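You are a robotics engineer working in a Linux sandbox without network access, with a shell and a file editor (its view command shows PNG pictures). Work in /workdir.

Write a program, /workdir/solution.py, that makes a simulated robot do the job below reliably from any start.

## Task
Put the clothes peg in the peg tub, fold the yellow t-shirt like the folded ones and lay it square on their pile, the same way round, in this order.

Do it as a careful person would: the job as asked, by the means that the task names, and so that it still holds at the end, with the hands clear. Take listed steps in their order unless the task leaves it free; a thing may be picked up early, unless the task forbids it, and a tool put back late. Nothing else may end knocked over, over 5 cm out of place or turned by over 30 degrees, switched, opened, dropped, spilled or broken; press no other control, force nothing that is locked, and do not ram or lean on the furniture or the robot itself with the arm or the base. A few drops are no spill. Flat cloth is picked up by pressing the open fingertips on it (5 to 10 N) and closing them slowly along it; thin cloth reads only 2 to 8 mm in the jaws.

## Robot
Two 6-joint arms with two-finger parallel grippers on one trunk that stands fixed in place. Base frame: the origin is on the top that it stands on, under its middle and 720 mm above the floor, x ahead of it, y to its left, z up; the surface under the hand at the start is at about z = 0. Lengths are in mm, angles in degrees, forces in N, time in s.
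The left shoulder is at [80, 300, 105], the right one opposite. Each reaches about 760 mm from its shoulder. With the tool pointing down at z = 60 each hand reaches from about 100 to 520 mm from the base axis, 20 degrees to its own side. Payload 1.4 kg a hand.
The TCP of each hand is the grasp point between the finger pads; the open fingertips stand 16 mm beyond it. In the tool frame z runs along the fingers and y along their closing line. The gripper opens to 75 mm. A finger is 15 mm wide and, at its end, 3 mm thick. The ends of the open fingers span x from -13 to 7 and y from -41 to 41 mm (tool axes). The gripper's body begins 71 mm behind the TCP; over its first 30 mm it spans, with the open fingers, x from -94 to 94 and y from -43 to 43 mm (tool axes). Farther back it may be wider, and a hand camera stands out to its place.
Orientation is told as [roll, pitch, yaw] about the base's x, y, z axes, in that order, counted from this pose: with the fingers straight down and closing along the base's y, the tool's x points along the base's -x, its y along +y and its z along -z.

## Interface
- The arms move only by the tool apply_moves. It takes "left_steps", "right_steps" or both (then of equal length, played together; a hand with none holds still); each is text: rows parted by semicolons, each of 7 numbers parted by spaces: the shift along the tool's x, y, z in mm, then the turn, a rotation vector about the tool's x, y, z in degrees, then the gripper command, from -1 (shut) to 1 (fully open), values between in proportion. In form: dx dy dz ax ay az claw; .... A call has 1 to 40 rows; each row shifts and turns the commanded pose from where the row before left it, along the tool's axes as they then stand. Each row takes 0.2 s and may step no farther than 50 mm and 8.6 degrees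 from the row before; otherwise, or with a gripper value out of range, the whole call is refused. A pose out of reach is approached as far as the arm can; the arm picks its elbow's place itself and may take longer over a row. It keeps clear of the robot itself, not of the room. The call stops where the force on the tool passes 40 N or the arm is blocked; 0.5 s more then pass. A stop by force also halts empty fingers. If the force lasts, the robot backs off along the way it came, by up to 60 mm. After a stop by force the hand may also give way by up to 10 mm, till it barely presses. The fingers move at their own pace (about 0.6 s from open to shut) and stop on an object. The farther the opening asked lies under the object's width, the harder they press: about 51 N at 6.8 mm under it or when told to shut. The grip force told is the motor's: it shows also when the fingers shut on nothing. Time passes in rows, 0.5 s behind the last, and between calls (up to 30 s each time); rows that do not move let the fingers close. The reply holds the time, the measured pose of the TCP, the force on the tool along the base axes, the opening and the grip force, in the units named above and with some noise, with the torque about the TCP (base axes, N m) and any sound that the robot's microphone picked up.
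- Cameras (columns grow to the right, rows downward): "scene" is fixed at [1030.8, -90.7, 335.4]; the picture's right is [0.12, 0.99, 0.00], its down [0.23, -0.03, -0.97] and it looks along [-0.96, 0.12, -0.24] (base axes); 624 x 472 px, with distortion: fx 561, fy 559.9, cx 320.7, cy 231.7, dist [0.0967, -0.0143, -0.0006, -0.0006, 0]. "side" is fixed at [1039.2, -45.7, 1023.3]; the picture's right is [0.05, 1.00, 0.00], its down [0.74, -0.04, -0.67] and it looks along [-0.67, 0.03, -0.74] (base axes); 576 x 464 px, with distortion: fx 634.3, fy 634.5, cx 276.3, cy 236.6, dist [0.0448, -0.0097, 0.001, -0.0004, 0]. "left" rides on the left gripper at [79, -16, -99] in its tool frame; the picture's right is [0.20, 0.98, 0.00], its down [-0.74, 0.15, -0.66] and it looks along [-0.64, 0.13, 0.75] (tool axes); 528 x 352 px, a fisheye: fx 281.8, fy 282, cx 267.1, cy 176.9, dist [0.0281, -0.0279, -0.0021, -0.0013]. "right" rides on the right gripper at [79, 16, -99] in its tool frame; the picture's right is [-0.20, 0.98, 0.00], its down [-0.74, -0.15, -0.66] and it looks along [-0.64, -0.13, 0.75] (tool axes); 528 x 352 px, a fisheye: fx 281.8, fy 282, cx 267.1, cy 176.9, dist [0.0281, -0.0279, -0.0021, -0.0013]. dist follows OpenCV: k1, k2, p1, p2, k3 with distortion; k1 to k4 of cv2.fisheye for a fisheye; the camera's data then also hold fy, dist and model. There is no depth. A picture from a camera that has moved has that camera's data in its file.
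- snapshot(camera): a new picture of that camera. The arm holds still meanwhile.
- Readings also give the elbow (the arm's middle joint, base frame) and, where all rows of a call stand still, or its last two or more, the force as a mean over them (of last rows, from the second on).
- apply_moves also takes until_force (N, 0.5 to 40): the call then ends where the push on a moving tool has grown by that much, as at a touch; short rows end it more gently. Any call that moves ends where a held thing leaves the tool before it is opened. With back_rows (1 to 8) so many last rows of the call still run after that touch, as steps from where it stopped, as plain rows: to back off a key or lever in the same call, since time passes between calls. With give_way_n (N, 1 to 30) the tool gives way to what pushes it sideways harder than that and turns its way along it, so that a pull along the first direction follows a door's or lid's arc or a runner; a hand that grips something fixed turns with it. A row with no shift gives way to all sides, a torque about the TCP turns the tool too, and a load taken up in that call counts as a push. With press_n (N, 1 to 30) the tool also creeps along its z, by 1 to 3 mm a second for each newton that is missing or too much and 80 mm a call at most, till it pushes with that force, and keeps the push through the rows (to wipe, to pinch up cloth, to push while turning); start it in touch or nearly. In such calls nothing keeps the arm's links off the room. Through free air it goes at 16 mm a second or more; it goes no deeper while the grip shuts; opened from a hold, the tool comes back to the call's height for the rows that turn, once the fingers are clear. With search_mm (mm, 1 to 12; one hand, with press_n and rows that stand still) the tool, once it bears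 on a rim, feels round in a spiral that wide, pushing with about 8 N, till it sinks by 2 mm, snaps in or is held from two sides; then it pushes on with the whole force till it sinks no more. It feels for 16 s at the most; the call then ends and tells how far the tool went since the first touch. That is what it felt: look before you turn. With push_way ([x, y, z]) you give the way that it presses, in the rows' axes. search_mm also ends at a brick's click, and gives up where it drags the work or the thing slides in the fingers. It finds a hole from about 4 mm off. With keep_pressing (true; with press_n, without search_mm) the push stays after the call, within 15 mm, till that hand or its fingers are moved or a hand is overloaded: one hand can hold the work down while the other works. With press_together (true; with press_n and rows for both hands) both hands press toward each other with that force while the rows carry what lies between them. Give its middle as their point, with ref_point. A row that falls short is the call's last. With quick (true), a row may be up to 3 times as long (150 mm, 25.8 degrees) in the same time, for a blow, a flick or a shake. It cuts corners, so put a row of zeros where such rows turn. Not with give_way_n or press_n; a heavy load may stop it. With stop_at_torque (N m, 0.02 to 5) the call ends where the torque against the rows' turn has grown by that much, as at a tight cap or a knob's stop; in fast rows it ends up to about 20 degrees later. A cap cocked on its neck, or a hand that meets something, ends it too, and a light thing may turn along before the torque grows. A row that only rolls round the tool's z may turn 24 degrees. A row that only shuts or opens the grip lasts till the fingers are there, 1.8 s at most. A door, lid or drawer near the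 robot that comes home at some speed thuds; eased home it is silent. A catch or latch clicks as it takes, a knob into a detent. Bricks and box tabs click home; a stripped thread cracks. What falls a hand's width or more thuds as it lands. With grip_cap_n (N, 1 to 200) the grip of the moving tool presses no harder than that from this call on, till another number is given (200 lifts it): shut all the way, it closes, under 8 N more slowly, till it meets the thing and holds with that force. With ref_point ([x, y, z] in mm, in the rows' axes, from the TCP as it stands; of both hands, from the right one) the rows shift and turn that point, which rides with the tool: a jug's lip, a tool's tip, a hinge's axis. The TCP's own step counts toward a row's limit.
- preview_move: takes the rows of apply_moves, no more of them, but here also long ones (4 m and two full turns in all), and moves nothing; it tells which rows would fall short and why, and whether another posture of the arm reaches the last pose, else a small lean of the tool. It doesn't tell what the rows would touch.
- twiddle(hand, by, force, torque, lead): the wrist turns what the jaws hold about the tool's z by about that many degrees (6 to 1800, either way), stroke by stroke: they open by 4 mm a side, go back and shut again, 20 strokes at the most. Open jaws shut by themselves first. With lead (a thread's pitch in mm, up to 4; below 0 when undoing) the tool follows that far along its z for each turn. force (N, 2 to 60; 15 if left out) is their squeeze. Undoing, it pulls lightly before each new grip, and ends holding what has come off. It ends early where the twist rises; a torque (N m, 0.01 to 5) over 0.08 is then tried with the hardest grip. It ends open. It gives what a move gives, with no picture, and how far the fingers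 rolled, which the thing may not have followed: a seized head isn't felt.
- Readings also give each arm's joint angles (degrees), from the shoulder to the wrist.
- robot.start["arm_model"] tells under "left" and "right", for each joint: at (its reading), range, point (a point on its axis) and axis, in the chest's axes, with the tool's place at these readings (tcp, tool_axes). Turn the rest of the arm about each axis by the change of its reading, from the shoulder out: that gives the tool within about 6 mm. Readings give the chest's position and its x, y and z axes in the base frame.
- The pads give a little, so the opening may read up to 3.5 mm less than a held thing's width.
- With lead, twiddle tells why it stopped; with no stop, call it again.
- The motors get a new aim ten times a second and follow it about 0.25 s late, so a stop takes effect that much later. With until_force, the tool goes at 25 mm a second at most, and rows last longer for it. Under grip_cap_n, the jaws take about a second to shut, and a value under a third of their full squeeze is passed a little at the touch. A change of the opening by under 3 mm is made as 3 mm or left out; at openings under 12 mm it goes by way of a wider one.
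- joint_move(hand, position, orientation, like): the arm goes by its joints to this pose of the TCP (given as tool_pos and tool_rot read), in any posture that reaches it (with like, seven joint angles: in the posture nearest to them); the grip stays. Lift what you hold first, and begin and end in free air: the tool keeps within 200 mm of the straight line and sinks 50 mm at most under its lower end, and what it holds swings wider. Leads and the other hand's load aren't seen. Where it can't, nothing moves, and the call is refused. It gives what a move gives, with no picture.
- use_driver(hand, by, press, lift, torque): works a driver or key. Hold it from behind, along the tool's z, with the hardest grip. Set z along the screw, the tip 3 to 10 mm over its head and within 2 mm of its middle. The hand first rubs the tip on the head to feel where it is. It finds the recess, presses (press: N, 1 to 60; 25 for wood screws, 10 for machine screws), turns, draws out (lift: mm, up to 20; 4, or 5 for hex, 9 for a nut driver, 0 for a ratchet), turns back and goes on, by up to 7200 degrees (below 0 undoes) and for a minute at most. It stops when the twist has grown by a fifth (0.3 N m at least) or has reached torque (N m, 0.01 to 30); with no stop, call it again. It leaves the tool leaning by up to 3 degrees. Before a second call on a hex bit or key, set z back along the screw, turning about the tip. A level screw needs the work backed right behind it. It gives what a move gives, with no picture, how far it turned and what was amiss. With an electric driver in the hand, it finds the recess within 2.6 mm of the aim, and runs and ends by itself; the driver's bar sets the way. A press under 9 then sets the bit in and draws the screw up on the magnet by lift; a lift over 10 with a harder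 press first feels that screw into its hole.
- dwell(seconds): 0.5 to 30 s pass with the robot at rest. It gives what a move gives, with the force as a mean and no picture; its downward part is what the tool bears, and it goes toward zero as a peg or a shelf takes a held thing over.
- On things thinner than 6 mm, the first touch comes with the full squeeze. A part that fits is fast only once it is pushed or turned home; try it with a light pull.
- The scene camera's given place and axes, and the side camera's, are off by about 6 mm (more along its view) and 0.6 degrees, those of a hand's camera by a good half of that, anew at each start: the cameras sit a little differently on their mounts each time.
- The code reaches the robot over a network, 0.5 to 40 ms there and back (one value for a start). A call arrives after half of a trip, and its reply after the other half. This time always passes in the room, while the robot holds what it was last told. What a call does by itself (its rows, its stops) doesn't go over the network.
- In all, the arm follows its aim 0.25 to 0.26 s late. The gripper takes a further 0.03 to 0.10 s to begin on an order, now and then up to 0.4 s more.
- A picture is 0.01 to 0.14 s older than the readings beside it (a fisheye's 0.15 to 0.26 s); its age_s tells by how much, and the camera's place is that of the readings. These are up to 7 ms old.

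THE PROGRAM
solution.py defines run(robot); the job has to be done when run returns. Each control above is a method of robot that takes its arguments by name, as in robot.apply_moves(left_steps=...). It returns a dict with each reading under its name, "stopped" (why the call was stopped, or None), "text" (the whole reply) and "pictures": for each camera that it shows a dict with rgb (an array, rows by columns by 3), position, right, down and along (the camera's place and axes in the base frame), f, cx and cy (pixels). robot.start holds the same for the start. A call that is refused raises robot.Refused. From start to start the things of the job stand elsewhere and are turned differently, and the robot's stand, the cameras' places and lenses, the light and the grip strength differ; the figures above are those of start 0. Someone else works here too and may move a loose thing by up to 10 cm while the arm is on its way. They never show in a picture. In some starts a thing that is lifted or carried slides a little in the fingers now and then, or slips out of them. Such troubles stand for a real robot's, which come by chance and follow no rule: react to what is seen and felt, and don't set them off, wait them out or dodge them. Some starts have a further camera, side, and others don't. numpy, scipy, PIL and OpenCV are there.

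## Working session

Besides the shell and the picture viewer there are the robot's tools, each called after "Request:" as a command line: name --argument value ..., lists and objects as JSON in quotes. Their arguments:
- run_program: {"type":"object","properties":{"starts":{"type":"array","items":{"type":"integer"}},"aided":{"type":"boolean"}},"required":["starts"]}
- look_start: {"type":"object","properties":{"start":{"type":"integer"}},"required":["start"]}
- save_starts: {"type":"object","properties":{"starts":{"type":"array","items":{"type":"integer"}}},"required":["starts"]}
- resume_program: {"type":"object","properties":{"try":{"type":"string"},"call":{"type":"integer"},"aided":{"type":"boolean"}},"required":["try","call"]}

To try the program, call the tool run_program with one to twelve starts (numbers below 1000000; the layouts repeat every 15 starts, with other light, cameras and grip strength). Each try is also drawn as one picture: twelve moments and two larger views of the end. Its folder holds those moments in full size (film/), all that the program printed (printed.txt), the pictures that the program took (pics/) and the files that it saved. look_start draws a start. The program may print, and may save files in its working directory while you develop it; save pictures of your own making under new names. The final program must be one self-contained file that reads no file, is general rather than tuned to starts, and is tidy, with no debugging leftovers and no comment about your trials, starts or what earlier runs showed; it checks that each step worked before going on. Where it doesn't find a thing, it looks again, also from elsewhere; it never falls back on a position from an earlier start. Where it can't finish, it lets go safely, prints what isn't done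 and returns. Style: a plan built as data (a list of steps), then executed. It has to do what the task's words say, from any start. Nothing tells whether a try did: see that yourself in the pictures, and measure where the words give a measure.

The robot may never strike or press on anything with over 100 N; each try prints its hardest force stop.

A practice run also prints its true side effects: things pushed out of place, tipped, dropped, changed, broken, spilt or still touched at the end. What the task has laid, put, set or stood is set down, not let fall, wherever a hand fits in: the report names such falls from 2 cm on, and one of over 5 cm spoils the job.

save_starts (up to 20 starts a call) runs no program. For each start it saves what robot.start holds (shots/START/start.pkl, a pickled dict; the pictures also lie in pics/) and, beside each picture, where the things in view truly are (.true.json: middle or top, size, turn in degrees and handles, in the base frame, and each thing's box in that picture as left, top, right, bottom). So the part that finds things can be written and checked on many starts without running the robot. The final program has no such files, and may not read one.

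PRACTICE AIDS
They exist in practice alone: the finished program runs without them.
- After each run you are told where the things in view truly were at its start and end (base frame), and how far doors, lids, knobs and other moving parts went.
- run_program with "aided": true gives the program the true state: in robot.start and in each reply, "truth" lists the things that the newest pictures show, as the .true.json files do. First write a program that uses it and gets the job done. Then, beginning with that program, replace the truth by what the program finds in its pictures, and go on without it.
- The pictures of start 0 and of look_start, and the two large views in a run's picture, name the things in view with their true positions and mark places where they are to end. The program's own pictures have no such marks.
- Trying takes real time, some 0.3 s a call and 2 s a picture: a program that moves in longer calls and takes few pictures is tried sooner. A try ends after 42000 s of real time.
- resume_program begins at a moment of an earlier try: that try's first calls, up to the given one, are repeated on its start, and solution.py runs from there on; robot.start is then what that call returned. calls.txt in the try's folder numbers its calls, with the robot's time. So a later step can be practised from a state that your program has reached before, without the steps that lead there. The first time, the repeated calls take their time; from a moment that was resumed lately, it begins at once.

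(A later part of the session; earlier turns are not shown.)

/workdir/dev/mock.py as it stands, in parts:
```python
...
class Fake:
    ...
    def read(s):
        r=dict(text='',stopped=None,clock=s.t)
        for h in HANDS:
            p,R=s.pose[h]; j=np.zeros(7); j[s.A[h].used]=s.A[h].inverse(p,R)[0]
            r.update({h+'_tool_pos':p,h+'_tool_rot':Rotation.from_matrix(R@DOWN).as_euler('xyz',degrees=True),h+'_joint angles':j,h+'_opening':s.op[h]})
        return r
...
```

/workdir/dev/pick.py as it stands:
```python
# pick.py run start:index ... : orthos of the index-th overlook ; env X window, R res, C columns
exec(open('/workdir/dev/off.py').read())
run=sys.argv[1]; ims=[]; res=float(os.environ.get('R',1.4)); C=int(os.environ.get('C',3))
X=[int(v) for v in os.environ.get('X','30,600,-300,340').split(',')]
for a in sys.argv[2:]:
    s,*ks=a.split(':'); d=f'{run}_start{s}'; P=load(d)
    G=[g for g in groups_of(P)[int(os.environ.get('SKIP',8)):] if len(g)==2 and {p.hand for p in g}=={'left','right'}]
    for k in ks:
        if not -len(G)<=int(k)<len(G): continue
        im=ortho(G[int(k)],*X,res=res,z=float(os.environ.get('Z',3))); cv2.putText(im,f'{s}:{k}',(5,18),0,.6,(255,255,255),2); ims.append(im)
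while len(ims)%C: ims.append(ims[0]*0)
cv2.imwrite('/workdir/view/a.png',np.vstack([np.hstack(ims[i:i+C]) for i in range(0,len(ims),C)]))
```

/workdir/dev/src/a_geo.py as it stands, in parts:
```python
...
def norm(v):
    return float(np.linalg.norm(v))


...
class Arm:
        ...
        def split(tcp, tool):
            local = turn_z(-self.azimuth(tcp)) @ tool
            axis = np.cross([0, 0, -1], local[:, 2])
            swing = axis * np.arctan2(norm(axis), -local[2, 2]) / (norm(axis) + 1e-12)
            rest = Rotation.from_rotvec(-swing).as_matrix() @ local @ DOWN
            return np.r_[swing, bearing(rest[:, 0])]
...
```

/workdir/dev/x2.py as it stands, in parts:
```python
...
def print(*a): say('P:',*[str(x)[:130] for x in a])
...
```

View /workdir/view/a.png

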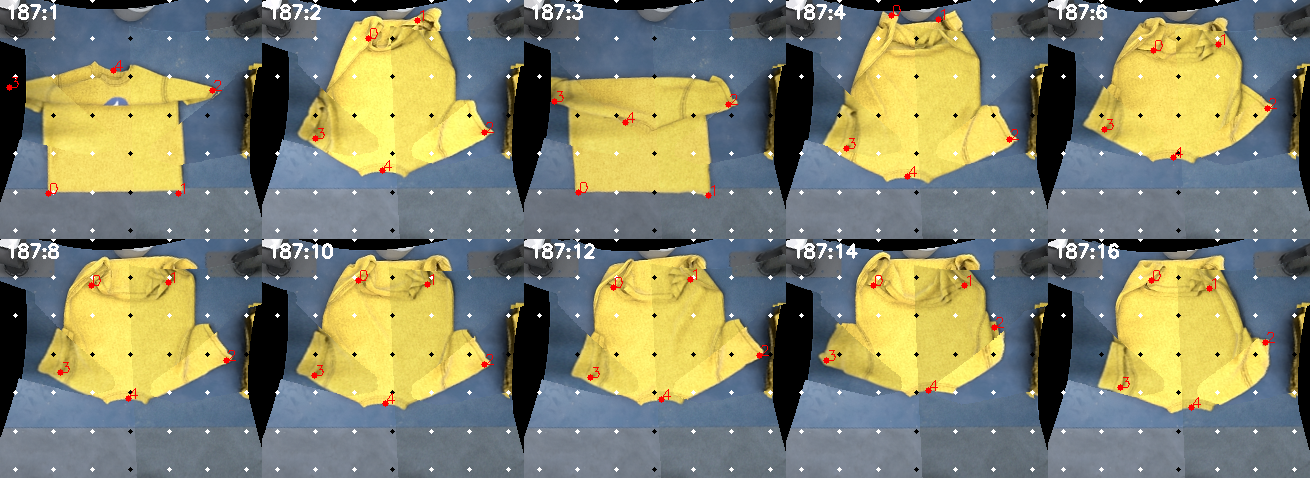

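```bash
cd /workdir; cat > dev/hemstat.py <<'EOF'
import sys,re,glob,ast,numpy as np
F={1:490,7:490,14:490,10:440}
for d in sorted(sum([glob.glob(f'/workdir/runs/{r}_start*') for r in sys.argv[1:]],[])):
    s=int(d.split('start')[1]); L=open(d+'/log.txt').read().split('\n'); f=F.get(s%15,540)
    for i,l in enumerate(L):
        if l.startswith('fit') and 'hem (' in l:
            T=ast.literal_eval(L[i-1].split(' T ')[1]) if ' T ' in L[i-1] else None
            dr=[x for x in L[max(0,i-6):i] if 'draw_on' in x]
            nx=L[i+1:i+40]; sp=next((k for k,x in enumerate(nx) if x.startswith('span')),None); nk=next((x for x in nx if x.startswith(('neck','fit'))),'')
            if sp is None or not T: continue
            st=nx[sp-1]; T2=np.array(ast.literal_eval(st.split(' T ')[1])); h=[np.array(ast.literal_eval(x)) for x in re.findall(r'\|[lr] (\[.*?\])e',st)]
            off=[int(min(np.linalg.norm(T2[:2]-x,axis=1))) for x in h]
            print(s,'hem x-front',[T[0][0]-f,T[1][0]-f],'end',re.findall(r'\|l (\[.*?\])e',dr[-1]) if dr else '','grip off',off,nx[sp],nk[:52] if nk.startswith('neck') else '-', nk.split()[-1] if nk.startswith('neck') else '')
EOF
python3 dev/hemstat.py 070
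```

```text
180 hem x-front [-21, -31] end ['[247,282,16]'] grip off [12, 26] span 325 neck -3.8deg 488 sd2.4 1 w [-212,268] foot -6 -6
181 hem x-front [15, 19] end ['[248,289,16]'] grip off [37, 44] span 292 neck -3.8deg 478 sd1.6 1 w [-215,267] foot 7 7
182 hem x-front [-56, -35] end ['[247,285,16]'] grip off [7, 8] span 335 neck -2.5deg 485 sd1.2 1 w [-209,262] foot -6 -6
183 hem x-front [-58, -38] end ['[244,281,16]'] grip off [9, 10] span 341 neck -1.8deg 484 sd1.3 1 w [-200,263] foot 2 2
185 hem x-front [-30, -49] end ['[246,281,18]'] grip off [13, 22] span 317 neck -5.2deg 470 sd1.1 1 w [-198,270] foot -4 -4
187 hem x-front [12, 14] end ['[246,233,16]'] grip off [64, 50] span 311 neck -3.8deg 431 sd1.2 0 w [-246,254] foot -1 -1
187 hem x-front [10, 18] end ['[246,200,15]'] grip off [51, 38] span 304 neck -3.0deg 445 sd1.0 0 w [-241,259] foot 3 3
187 hem x-front [9, 13] end ['[249,188,17]'] grip off [63, 61] span 307 neck -2.5deg 393 sd1.2 0 w [-246,242] foot 21 21
187 hem x-front [6, 12] end ['[252,213,17]'] grip off [50, 56] span 294 neck -1.8deg 396 sd1.3 0 w [-238,264] foot 17 17
187 hem x-front [12, 4] end ['[248,198,16]'] grip off [55, 46] span 303 neck -3.2deg 410 sd1.1 0 w [-247,251] foot 16 16
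187 hem x-front [8, 8] end ['[248,208,18]'] grip off [47, 56] span 305 neck 2.2deg 402 sd0.9 0 w [-213,277] foot 18 18
187 hem x-front [5, -5] end ['[248,187,15]'] grip off [81, 63] span 297 neck 4.8deg 378 sd1.4 0 w [-254,224] foot 9 9
187 hem x-front [6, 4] end ['[248,198,17]'] grip off [71, 22] span 315 neck 4.0deg 421 sd2.4 0 w [-207,233] foot 18 18
187 hem x-front [-36, 20] end ['[75,142,16]'] grip off [45, 12] span 327 neck -11.2deg 456 sd3.8 0 w [-169,265] foot -8 -8
190 hem x-front [-28, -90] end ['[248,273,18]'] grip off [8, 11] span 323 neck 2.0deg 483 sd4.7 1 w [-234,197] foot 59 59
190 hem x-front [-109, -207] end ['[247,298,17]'] grip off [28, 418] span 397 - 
190 hem x-front [-246, -203] end ['[247,285,15]'] grip off [368, 342] span 449 - 
191 hem x-front [12, -44] end ['[247,279,17]'] grip off [6, 45] span 321 neck -8.0deg 469 sd1.6 1 w [-212,261] foot -5 -5
192 hem x-front [5, -6] end ['[246,284,14]'] grip off [35, 33] span 306 neck -5.0deg 453 sd1.3 1 w [-241,269] foot 27 27
193 hem x-front [-1, -90] end ['[246,278,16]'] grip off [17, 35] span 325 neck -7.5deg 459 sd1.2 1 w [-206,263] foot 7 7
193 hem x-front [13, -15] end ['[246,261,15]'] grip off [26, 51] span 310 neck -7.2deg 450 sd1.1 1 w [-205,254] foot 19 19
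194 hem x-front [16, 12] end ['[250,227,15]'] grip off [44, 64] span 303 neck -4.5deg 464 sd2.2 1 w [-209,278] foot 10 10
```

```bash
cd /workdir; R=2.8 C=6 X=0,600,-320,320 python3 dev/pick.py 070 190:1:2:3:4:5:6:7:8:9:10:11:12:13:14:15:16:17:18
```

```text
(no output)
```

View /workdir/view/a.png

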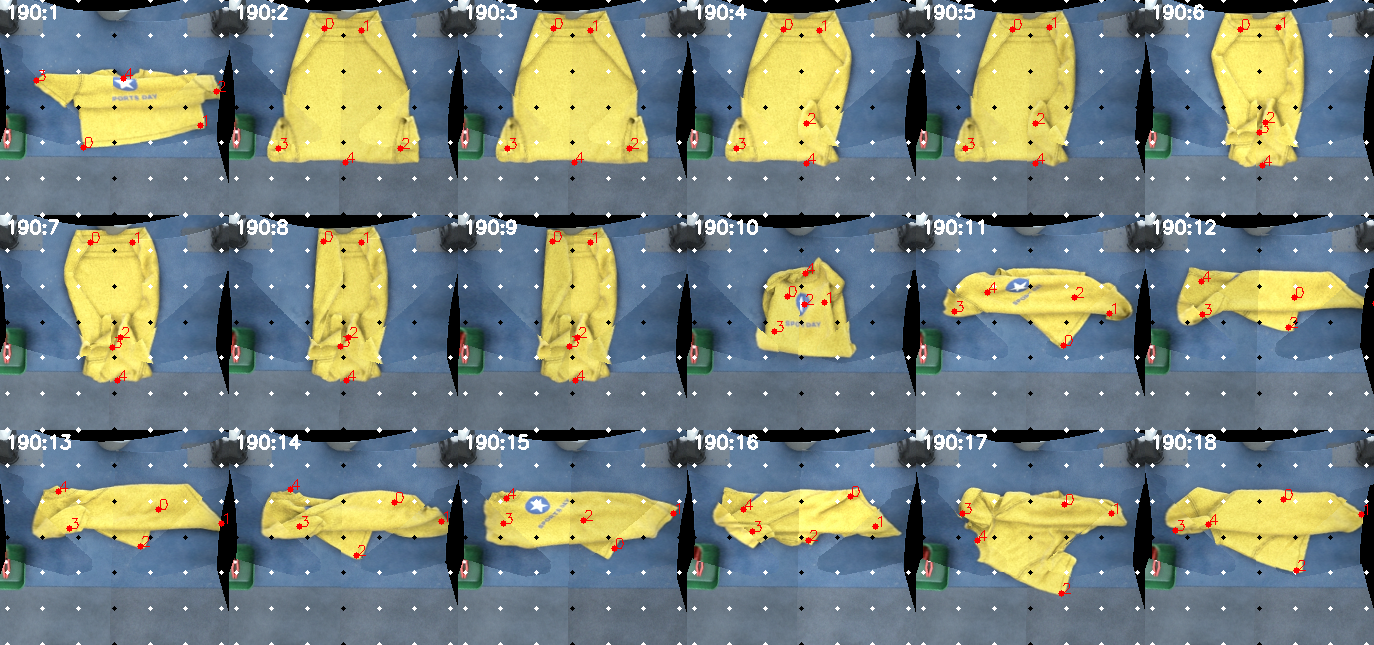

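```bash
cd /workdir; grep -v "nip |\|take_up" runs/070_start190/log.txt | awk '/^fit ends/{c++} c==1' | sed -n 1,48p | cut -c1-250
```

```text
fit ends face 1 hem ('[383,83]', -170, 339)
[98 987s 117+2.2] stretch |l [458,142,512]e[-2,-2,-6] h-42 t84 lv73 F[2,-4,7] op2.4 |r [458,-139,509]e[-2,5,-9] h43 t83 lv-72 F[-6,-2,-10] op2.2 T [[467,-133,507],[465,140,513],[516,161,141],[574,-137,129],[528,17,49]]
[99 999s 117+0.8] stretch |l [461,153,509]e[1,-3,-9] h-44 t83 lv74 F[-2,0,-4] op2.4 |r [461,-151,508]e[1,6,-10] h44 t83 lv-73 F[1,2,-1] op2.2 T [[471,-145,506],[468,151,509],[484,167,135],[522,-155,116],[460,12,47]]
[100 1008s 118+0.7] stretch |l [460,159,512]e[0,-5,-6] h-43 t84 lv75 F[4,-2,9] op2.4 |r [460,-159,511]e[0,6,-7] h44 t83 lv-75 F[-4,0,-7] op2.2 T [[470,-153,508],[468,158,512],[508,202,140],[510,-197,121],[499,11,52]]
[101 1021s 119+0.9] stretch |l [460,163,511]e[1,-9,-7] h-45 t84 lv76 F[2,0,5] op2.4 |r [460,-165,509]e[1,7,-9] h45 t83 lv-75 F[2,0,2] op2.2 T [[470,-159,507],[468,162,511],[501,198,139],[520,-185,119],[490,11,52]]
span 323
[102 1100s 124+5.0] draw_on |l [72,152,15]e[2,-2,1] h-150 t1 lv1 F[-2,-1,2] op2.4 |r [71,-153,16]e[1,2,2] h150 t1 lv-1 F[-2,-3,-1] op2.2
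[103 1144s 126+2.2] turn_in_corner |l [91,69,20]e[2,2,-2] h-168 t28 lv22 F[-1,0,1] op2.4
[104 1184s 128+2.1] turn_in_corner |l [240,186,190]e[0,-4,0] h-121 t14 lv14 F[-4,2,-6] op24.3
[105 1223s 130+2.1] turn_in_corner |r [88,-68,22]e[-1,-1,0] h167 t28 lv-22 F[-1,2,3] op2.2
[106 1254s 132+2.1] turn_in_corner |r [237,-190,188]e[-3,0,-2] h120 t16 lv-16 F[-4,-2,-6] op24.0
[107 1291s 135+2.6] overlook |l [341,191,328] h97 t63 lv-35 F[0,-2,0] op75.1 |r [329,-195,331] h-100 t61 lv34 F[0,0,0] op75.1 T [[81,-52,19],[84,50,12],[415,160,14],[415,-181,34],[456,7,-62]]
neck 2.0deg 483 sd4.7 1 w [-234,197] foot 59
== fold_sides
[110 1312s 136+1.2] overlook |l [341,191,328] h97 t63 lv-35 F[-1,0,0] op75.1 |r [331,-197,331] h-100 t61 lv34 F[-1,1,-1] op75.1 T [[81,-52,19],[84,50,12],[415,160,14],[415,-181,34],[456,7,-62]]
neck 1.0deg 481 sd4.7 1 w [-222,202] foot 62
[113 1343s 138+2.0] fold_inward |r [254,-481,395] h-44 t63 lv5 F[3,1,-6] op75.1
[118 1476s 146+2.5] fold_inward |l [318,25,23]e[3,-3,0] h-14 t21 lv21 F[-5,7,-2] op3.8
[119 1510s 148+2.2] fold_inward |l [300,-21,78]e[-1,4,-3] h-12 t17 lv13 F[-1,0,-1] op13.8
[120 1535s 150+1.9] overlook |l [342,191,327] h97 t62 lv-35 F[1,-1,2] op74.5 |r [333,-198,331] h-100 t61 lv35 F[-1,1,0] op75.1 T [[82,-51,19],[84,51,10],[345,14,11],[416,-181,34],[459,15,-55]]
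neck 0.2deg 487 sd3.9 1 w [-216,137] foot 59
[123 1560s 152+1.9] fold_inward |r [256,-485,393] h-44 t63 lv5 F[1,-2,6] op75.1
[128 1656s 158+1.6] fold_inward |l [150,74,22]e[1,0,-1] h0 t22 lv22 F[2,-3,-1] op3.5
[129 1682s 160+1.9] fold_inward |l [151,19,79]e[2,1,-3] h1 t14 lv13 F[-1,2,-2] op13.5
[130 1699s 162+1.8] overlook |l [342,193,324] h97 t62 lv-35 F[-2,-3,-3] op75.1 |r [334,-195,334] h-100 t61 lv35 F[1,-2,2] op75.1 T [[83,-51,19],[76,54,7],[345,15,11],[416,-181,34],[459,14,-55]]
neck 0.5deg 483 sd3.9 1 w [-216,123] foot 60
[133 1722s 164+1.9] fold_inward |l [274,476,374] h39 t59 lv-2 F[-1,2,4] op75.1
[138 1817s 171+2.7] fold_inward |r [322,-12,25]e[-1,1,2] h25 t21 lv-21 F[-6,-10,-2] op3.5
[139 1843s 173+1.9] fold_inward |r [299,35,76]e[0,-2,-5] h22 t19 lv-14 F[-1,-4,-3] op13.5
[140 1860s 175+1.9] overlook |l [342,191,327] h97 t63 lv-35 F[1,0,2] op75.1 |r [337,-196,331] h-100 t61 lv35 F[4,-4,6] op75.1 T [[83,-52,19],[77,53,7],[343,16,10],[371,1,25],[462,8,-44]]
neck 0.5deg 491 sd3.1 1 w [-137,123] foot 52
[143 1879s 177+2.0] fold_inward |l [275,473,374] h39 t59 lv-2 F[0,3,6] op75.1
[148 1946s 184+1.8] fold_inward stopped in row 4 (right hand): the held thing left the tool; the commanded pose is now the measured one |r [158,-87,35]e[-2,-18,11] h1 t14 lv-14 F[1,0,1] op0.0
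P: A side is folded anew: a move was cut short (stopped in row 4 (right hand): the held thing left the tool; the commanded pose is no
[149 1955s 184+0.9] recover |l [278,470,371]e[3,-3,-2] h39 t58 lv-2 F[0,-1,-4] op75.1
[150 1970s 186+1.6] recover |r [159,-84,148]e[1,3,-2] h0 t8 lv2 F[0,-1,-3] op44.8
[151 1986s 188+1.7] overlook |l [346,190,328] h98 t63 lv-35 F[0,-2,0] op75.1 |r [334,-201,330] h-100 t60 lv34 F[2,-1,2] op74.8 T [[77,-68,21],[77,52,7],[343,16,10],[370,-5,23],[462,8,-45]]
neck 0.8deg 484 sd2.7 1 w [-137,122] foot 53
[154 2010s 190+1.9] fold_inward |l [275,470,372] h39 t58 lv-2 F[-1,0,-3] op75.1
[159 2093s 196+1.7] fold_inward |r [189,-74,22]e[0,2,-1] h1 t21 lv-21 F[-3,-8,-2] op3.2
[160 2125s 198+1.9] fold_inward |r [190,-21,81]e[1,-1,0] h-1 t12 lv-11 F[-1,-5,-4] op14.3
[161 2148s 200+1.7] overlook |l [345,190,331] h98 t63 lv-35 F[1,2,3] op75.1 |r [336,-197,330] h-100 t61 lv34 F[1,1,-3] op74.8 T [[75,-55,4],[78,50,6],[343,15,10],[369,-7,22],[462,8,-45]]
neck 0.8deg 482 sd2.6 1 w [-101,122] foot 52
== fold_in_half
[164 2173s 201+1.4] overlook |l [346,189,330] h98 t63 lv-35 F[0,2,0] op75.1 |r [336,-196,330] h-100 t61 lv34 F[0,1,0] op74.8 T [[75,-55,4],[78,50,6],[343,15,10],[369,-7,22],[462,8,-45]]
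neck 0.8deg 484 sd2.4 1 w [-101,122] foot 55
[171 2327s 209+2.4] fold_in_half |l [568,78,39]e[-2,-4,-1] h-39 t38 lv1 F[-6,2,1] op6.2 |r [565,-72,38]e[-6,1,-2] h40 t37 lv-2 F[3,2,0] op3.0
[172 2401s 212+2.9] fold_in_half |l [222,77,22]e[3,-3,-2] h-145 t36 lv31 F[-2,0,1] op5.9 |r [221,-77,24]e[0,-2,0] h147 t36 lv-31 F[1,-1,2] op3.0
```

```bash
cd /workdir; cat > dev/gripstat.py <<'EOF'
import sys,re,glob,ast,numpy as np
for d in sorted(sum([glob.glob(f'/workdir/runs/{r}') for r in sys.argv[1:]],[])):
    s=d.split('/')[-1]; L=open(d+'/log.txt').read().split('\n'); out=[]
    for i,l in enumerate(L):
        if l.startswith('fit'): out.append('| '+l.split()[1][0])
        if l.startswith('span') and ' T ' in L[i-1]:
            st=L[i-1]; T=np.array(ast.literal_eval(st.split(' T ')[1])); h=[np.array(ast.literal_eval(x)) for x in re.findall(r'\|[lr] (\[.*?\])e',st)]; op=re.findall(r'op(\S+)',st)[-2:]
            out.append('('+' '.join(f"{'hHsSn'[np.linalg.norm(T-x,axis=1).argmin()]}{int(np.linalg.norm(T-x,axis=1).min())}/{o}" for x,o in zip(h,op))+f' {l[5:]})')
    print(s,' '.join(out))
EOF
python3 dev/gripstat.py 070_start190 070_start193 070_start184 070_start181 070_start182 070_start183 070_start187 | cut -c1-900
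```

```text
070_start181 | N (H59/4.9 S14/2.3 527) | e (s14/2.7 S6/2.3 536) | e (H37/2.3 h44/2.3 292)
070_start182 | N (H48/3.9 S9/2.3 531) | e (s19/2.1 S18/2.3 531) | e (H7/2.3 h8/1.6 335)
070_start183 | N (H49/2.3 S8/2.0 558) | e (s20/4.6 S8/2.3 527) | e (H9/2.3 h10/2.0 341)
070_start184 | N (H91/2.2 S1/2.2 520) | e (H6/4.5 h30/2.2 356) (H6/3.8 h23/2.2 341)
070_start187 | N (s14/1.6 S8/2.6 562) | e (H64/2.4 h50/2.2 311) | h (s21/2.4 S23/3.5 489) | e (H51/2.6 h38/2.9 304) | h (s18/2.2 S25/2.9 473) | e (H63/2.2 h61/3.8 307) | h (s15/1.8 S24/2.2 520) | e (H50/2.2 h56/2.7 294) | h (s14/2.2 S24/2.1 485) | e (H55/2.6 h46/3.0 303) | h (s7/2.4 S21/2.7 511) | e (H47/2.9 h56/2.2 305) | h (s27/2.2 S29/2.2 469) | e (H81/2.2 h63/2.9 297) | h (s65/3.4 S20/3.0 483) | e (H71/3.7 h22/2.2 315) | h (n54/2.2 S29/1.8 292) | h (H45/2.9 h12/2.6 327) | h (s79/2.4 S9/3.8 412) (H25/2.2 S11/3.5 546) | e (s16/2.2 S53/5.0 430) (H19/2.2 S54/4.5 496) | e
070_start190 | N (s25/2.4 S8/2.4 508) | e (H8/2.4 h11/2.2 323) | N (H58/2.4 S182/2.7 317) (H60/2.4 S72/2.4 484) | e (h7/2.2 S84/1.9 449) (H14/1.6 S86/1.9 594) | e (s14/2.4 S68/2.2 445) (H16/2.4 S99/2.2 554) | e (s16/2.2 S73/2.4 418) (H13/2.4 S115/2.4 520) | e (s7/3.0 S84/2.7 393) (H15/2.4 n115/2.4 555) | e (h28/2.2 S116/2.4 397) (h21/2.4 S114/2.4 418) (H108/2.2 S128/2.2 524) | e (H93/1.9 S36/4.3 487) | e (s18/2.7 S26/4.9 457) (H10/3.5 S25/4.9 535) | e (s8/2.4 S32/3.8 449) (s10/2.4 S24/3.8 489) | e
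070_start193 | N (s6/2.7 S9/3.2 525) | e (H17/3.1 h35/2.5 325) | N (H4/2.2 S147/4.3 438) (H3/2.2 S86/2.5 560) | e (s17/3.1 S54/2.7 497) | e (H26/2.3 h51/2.2 310)
```

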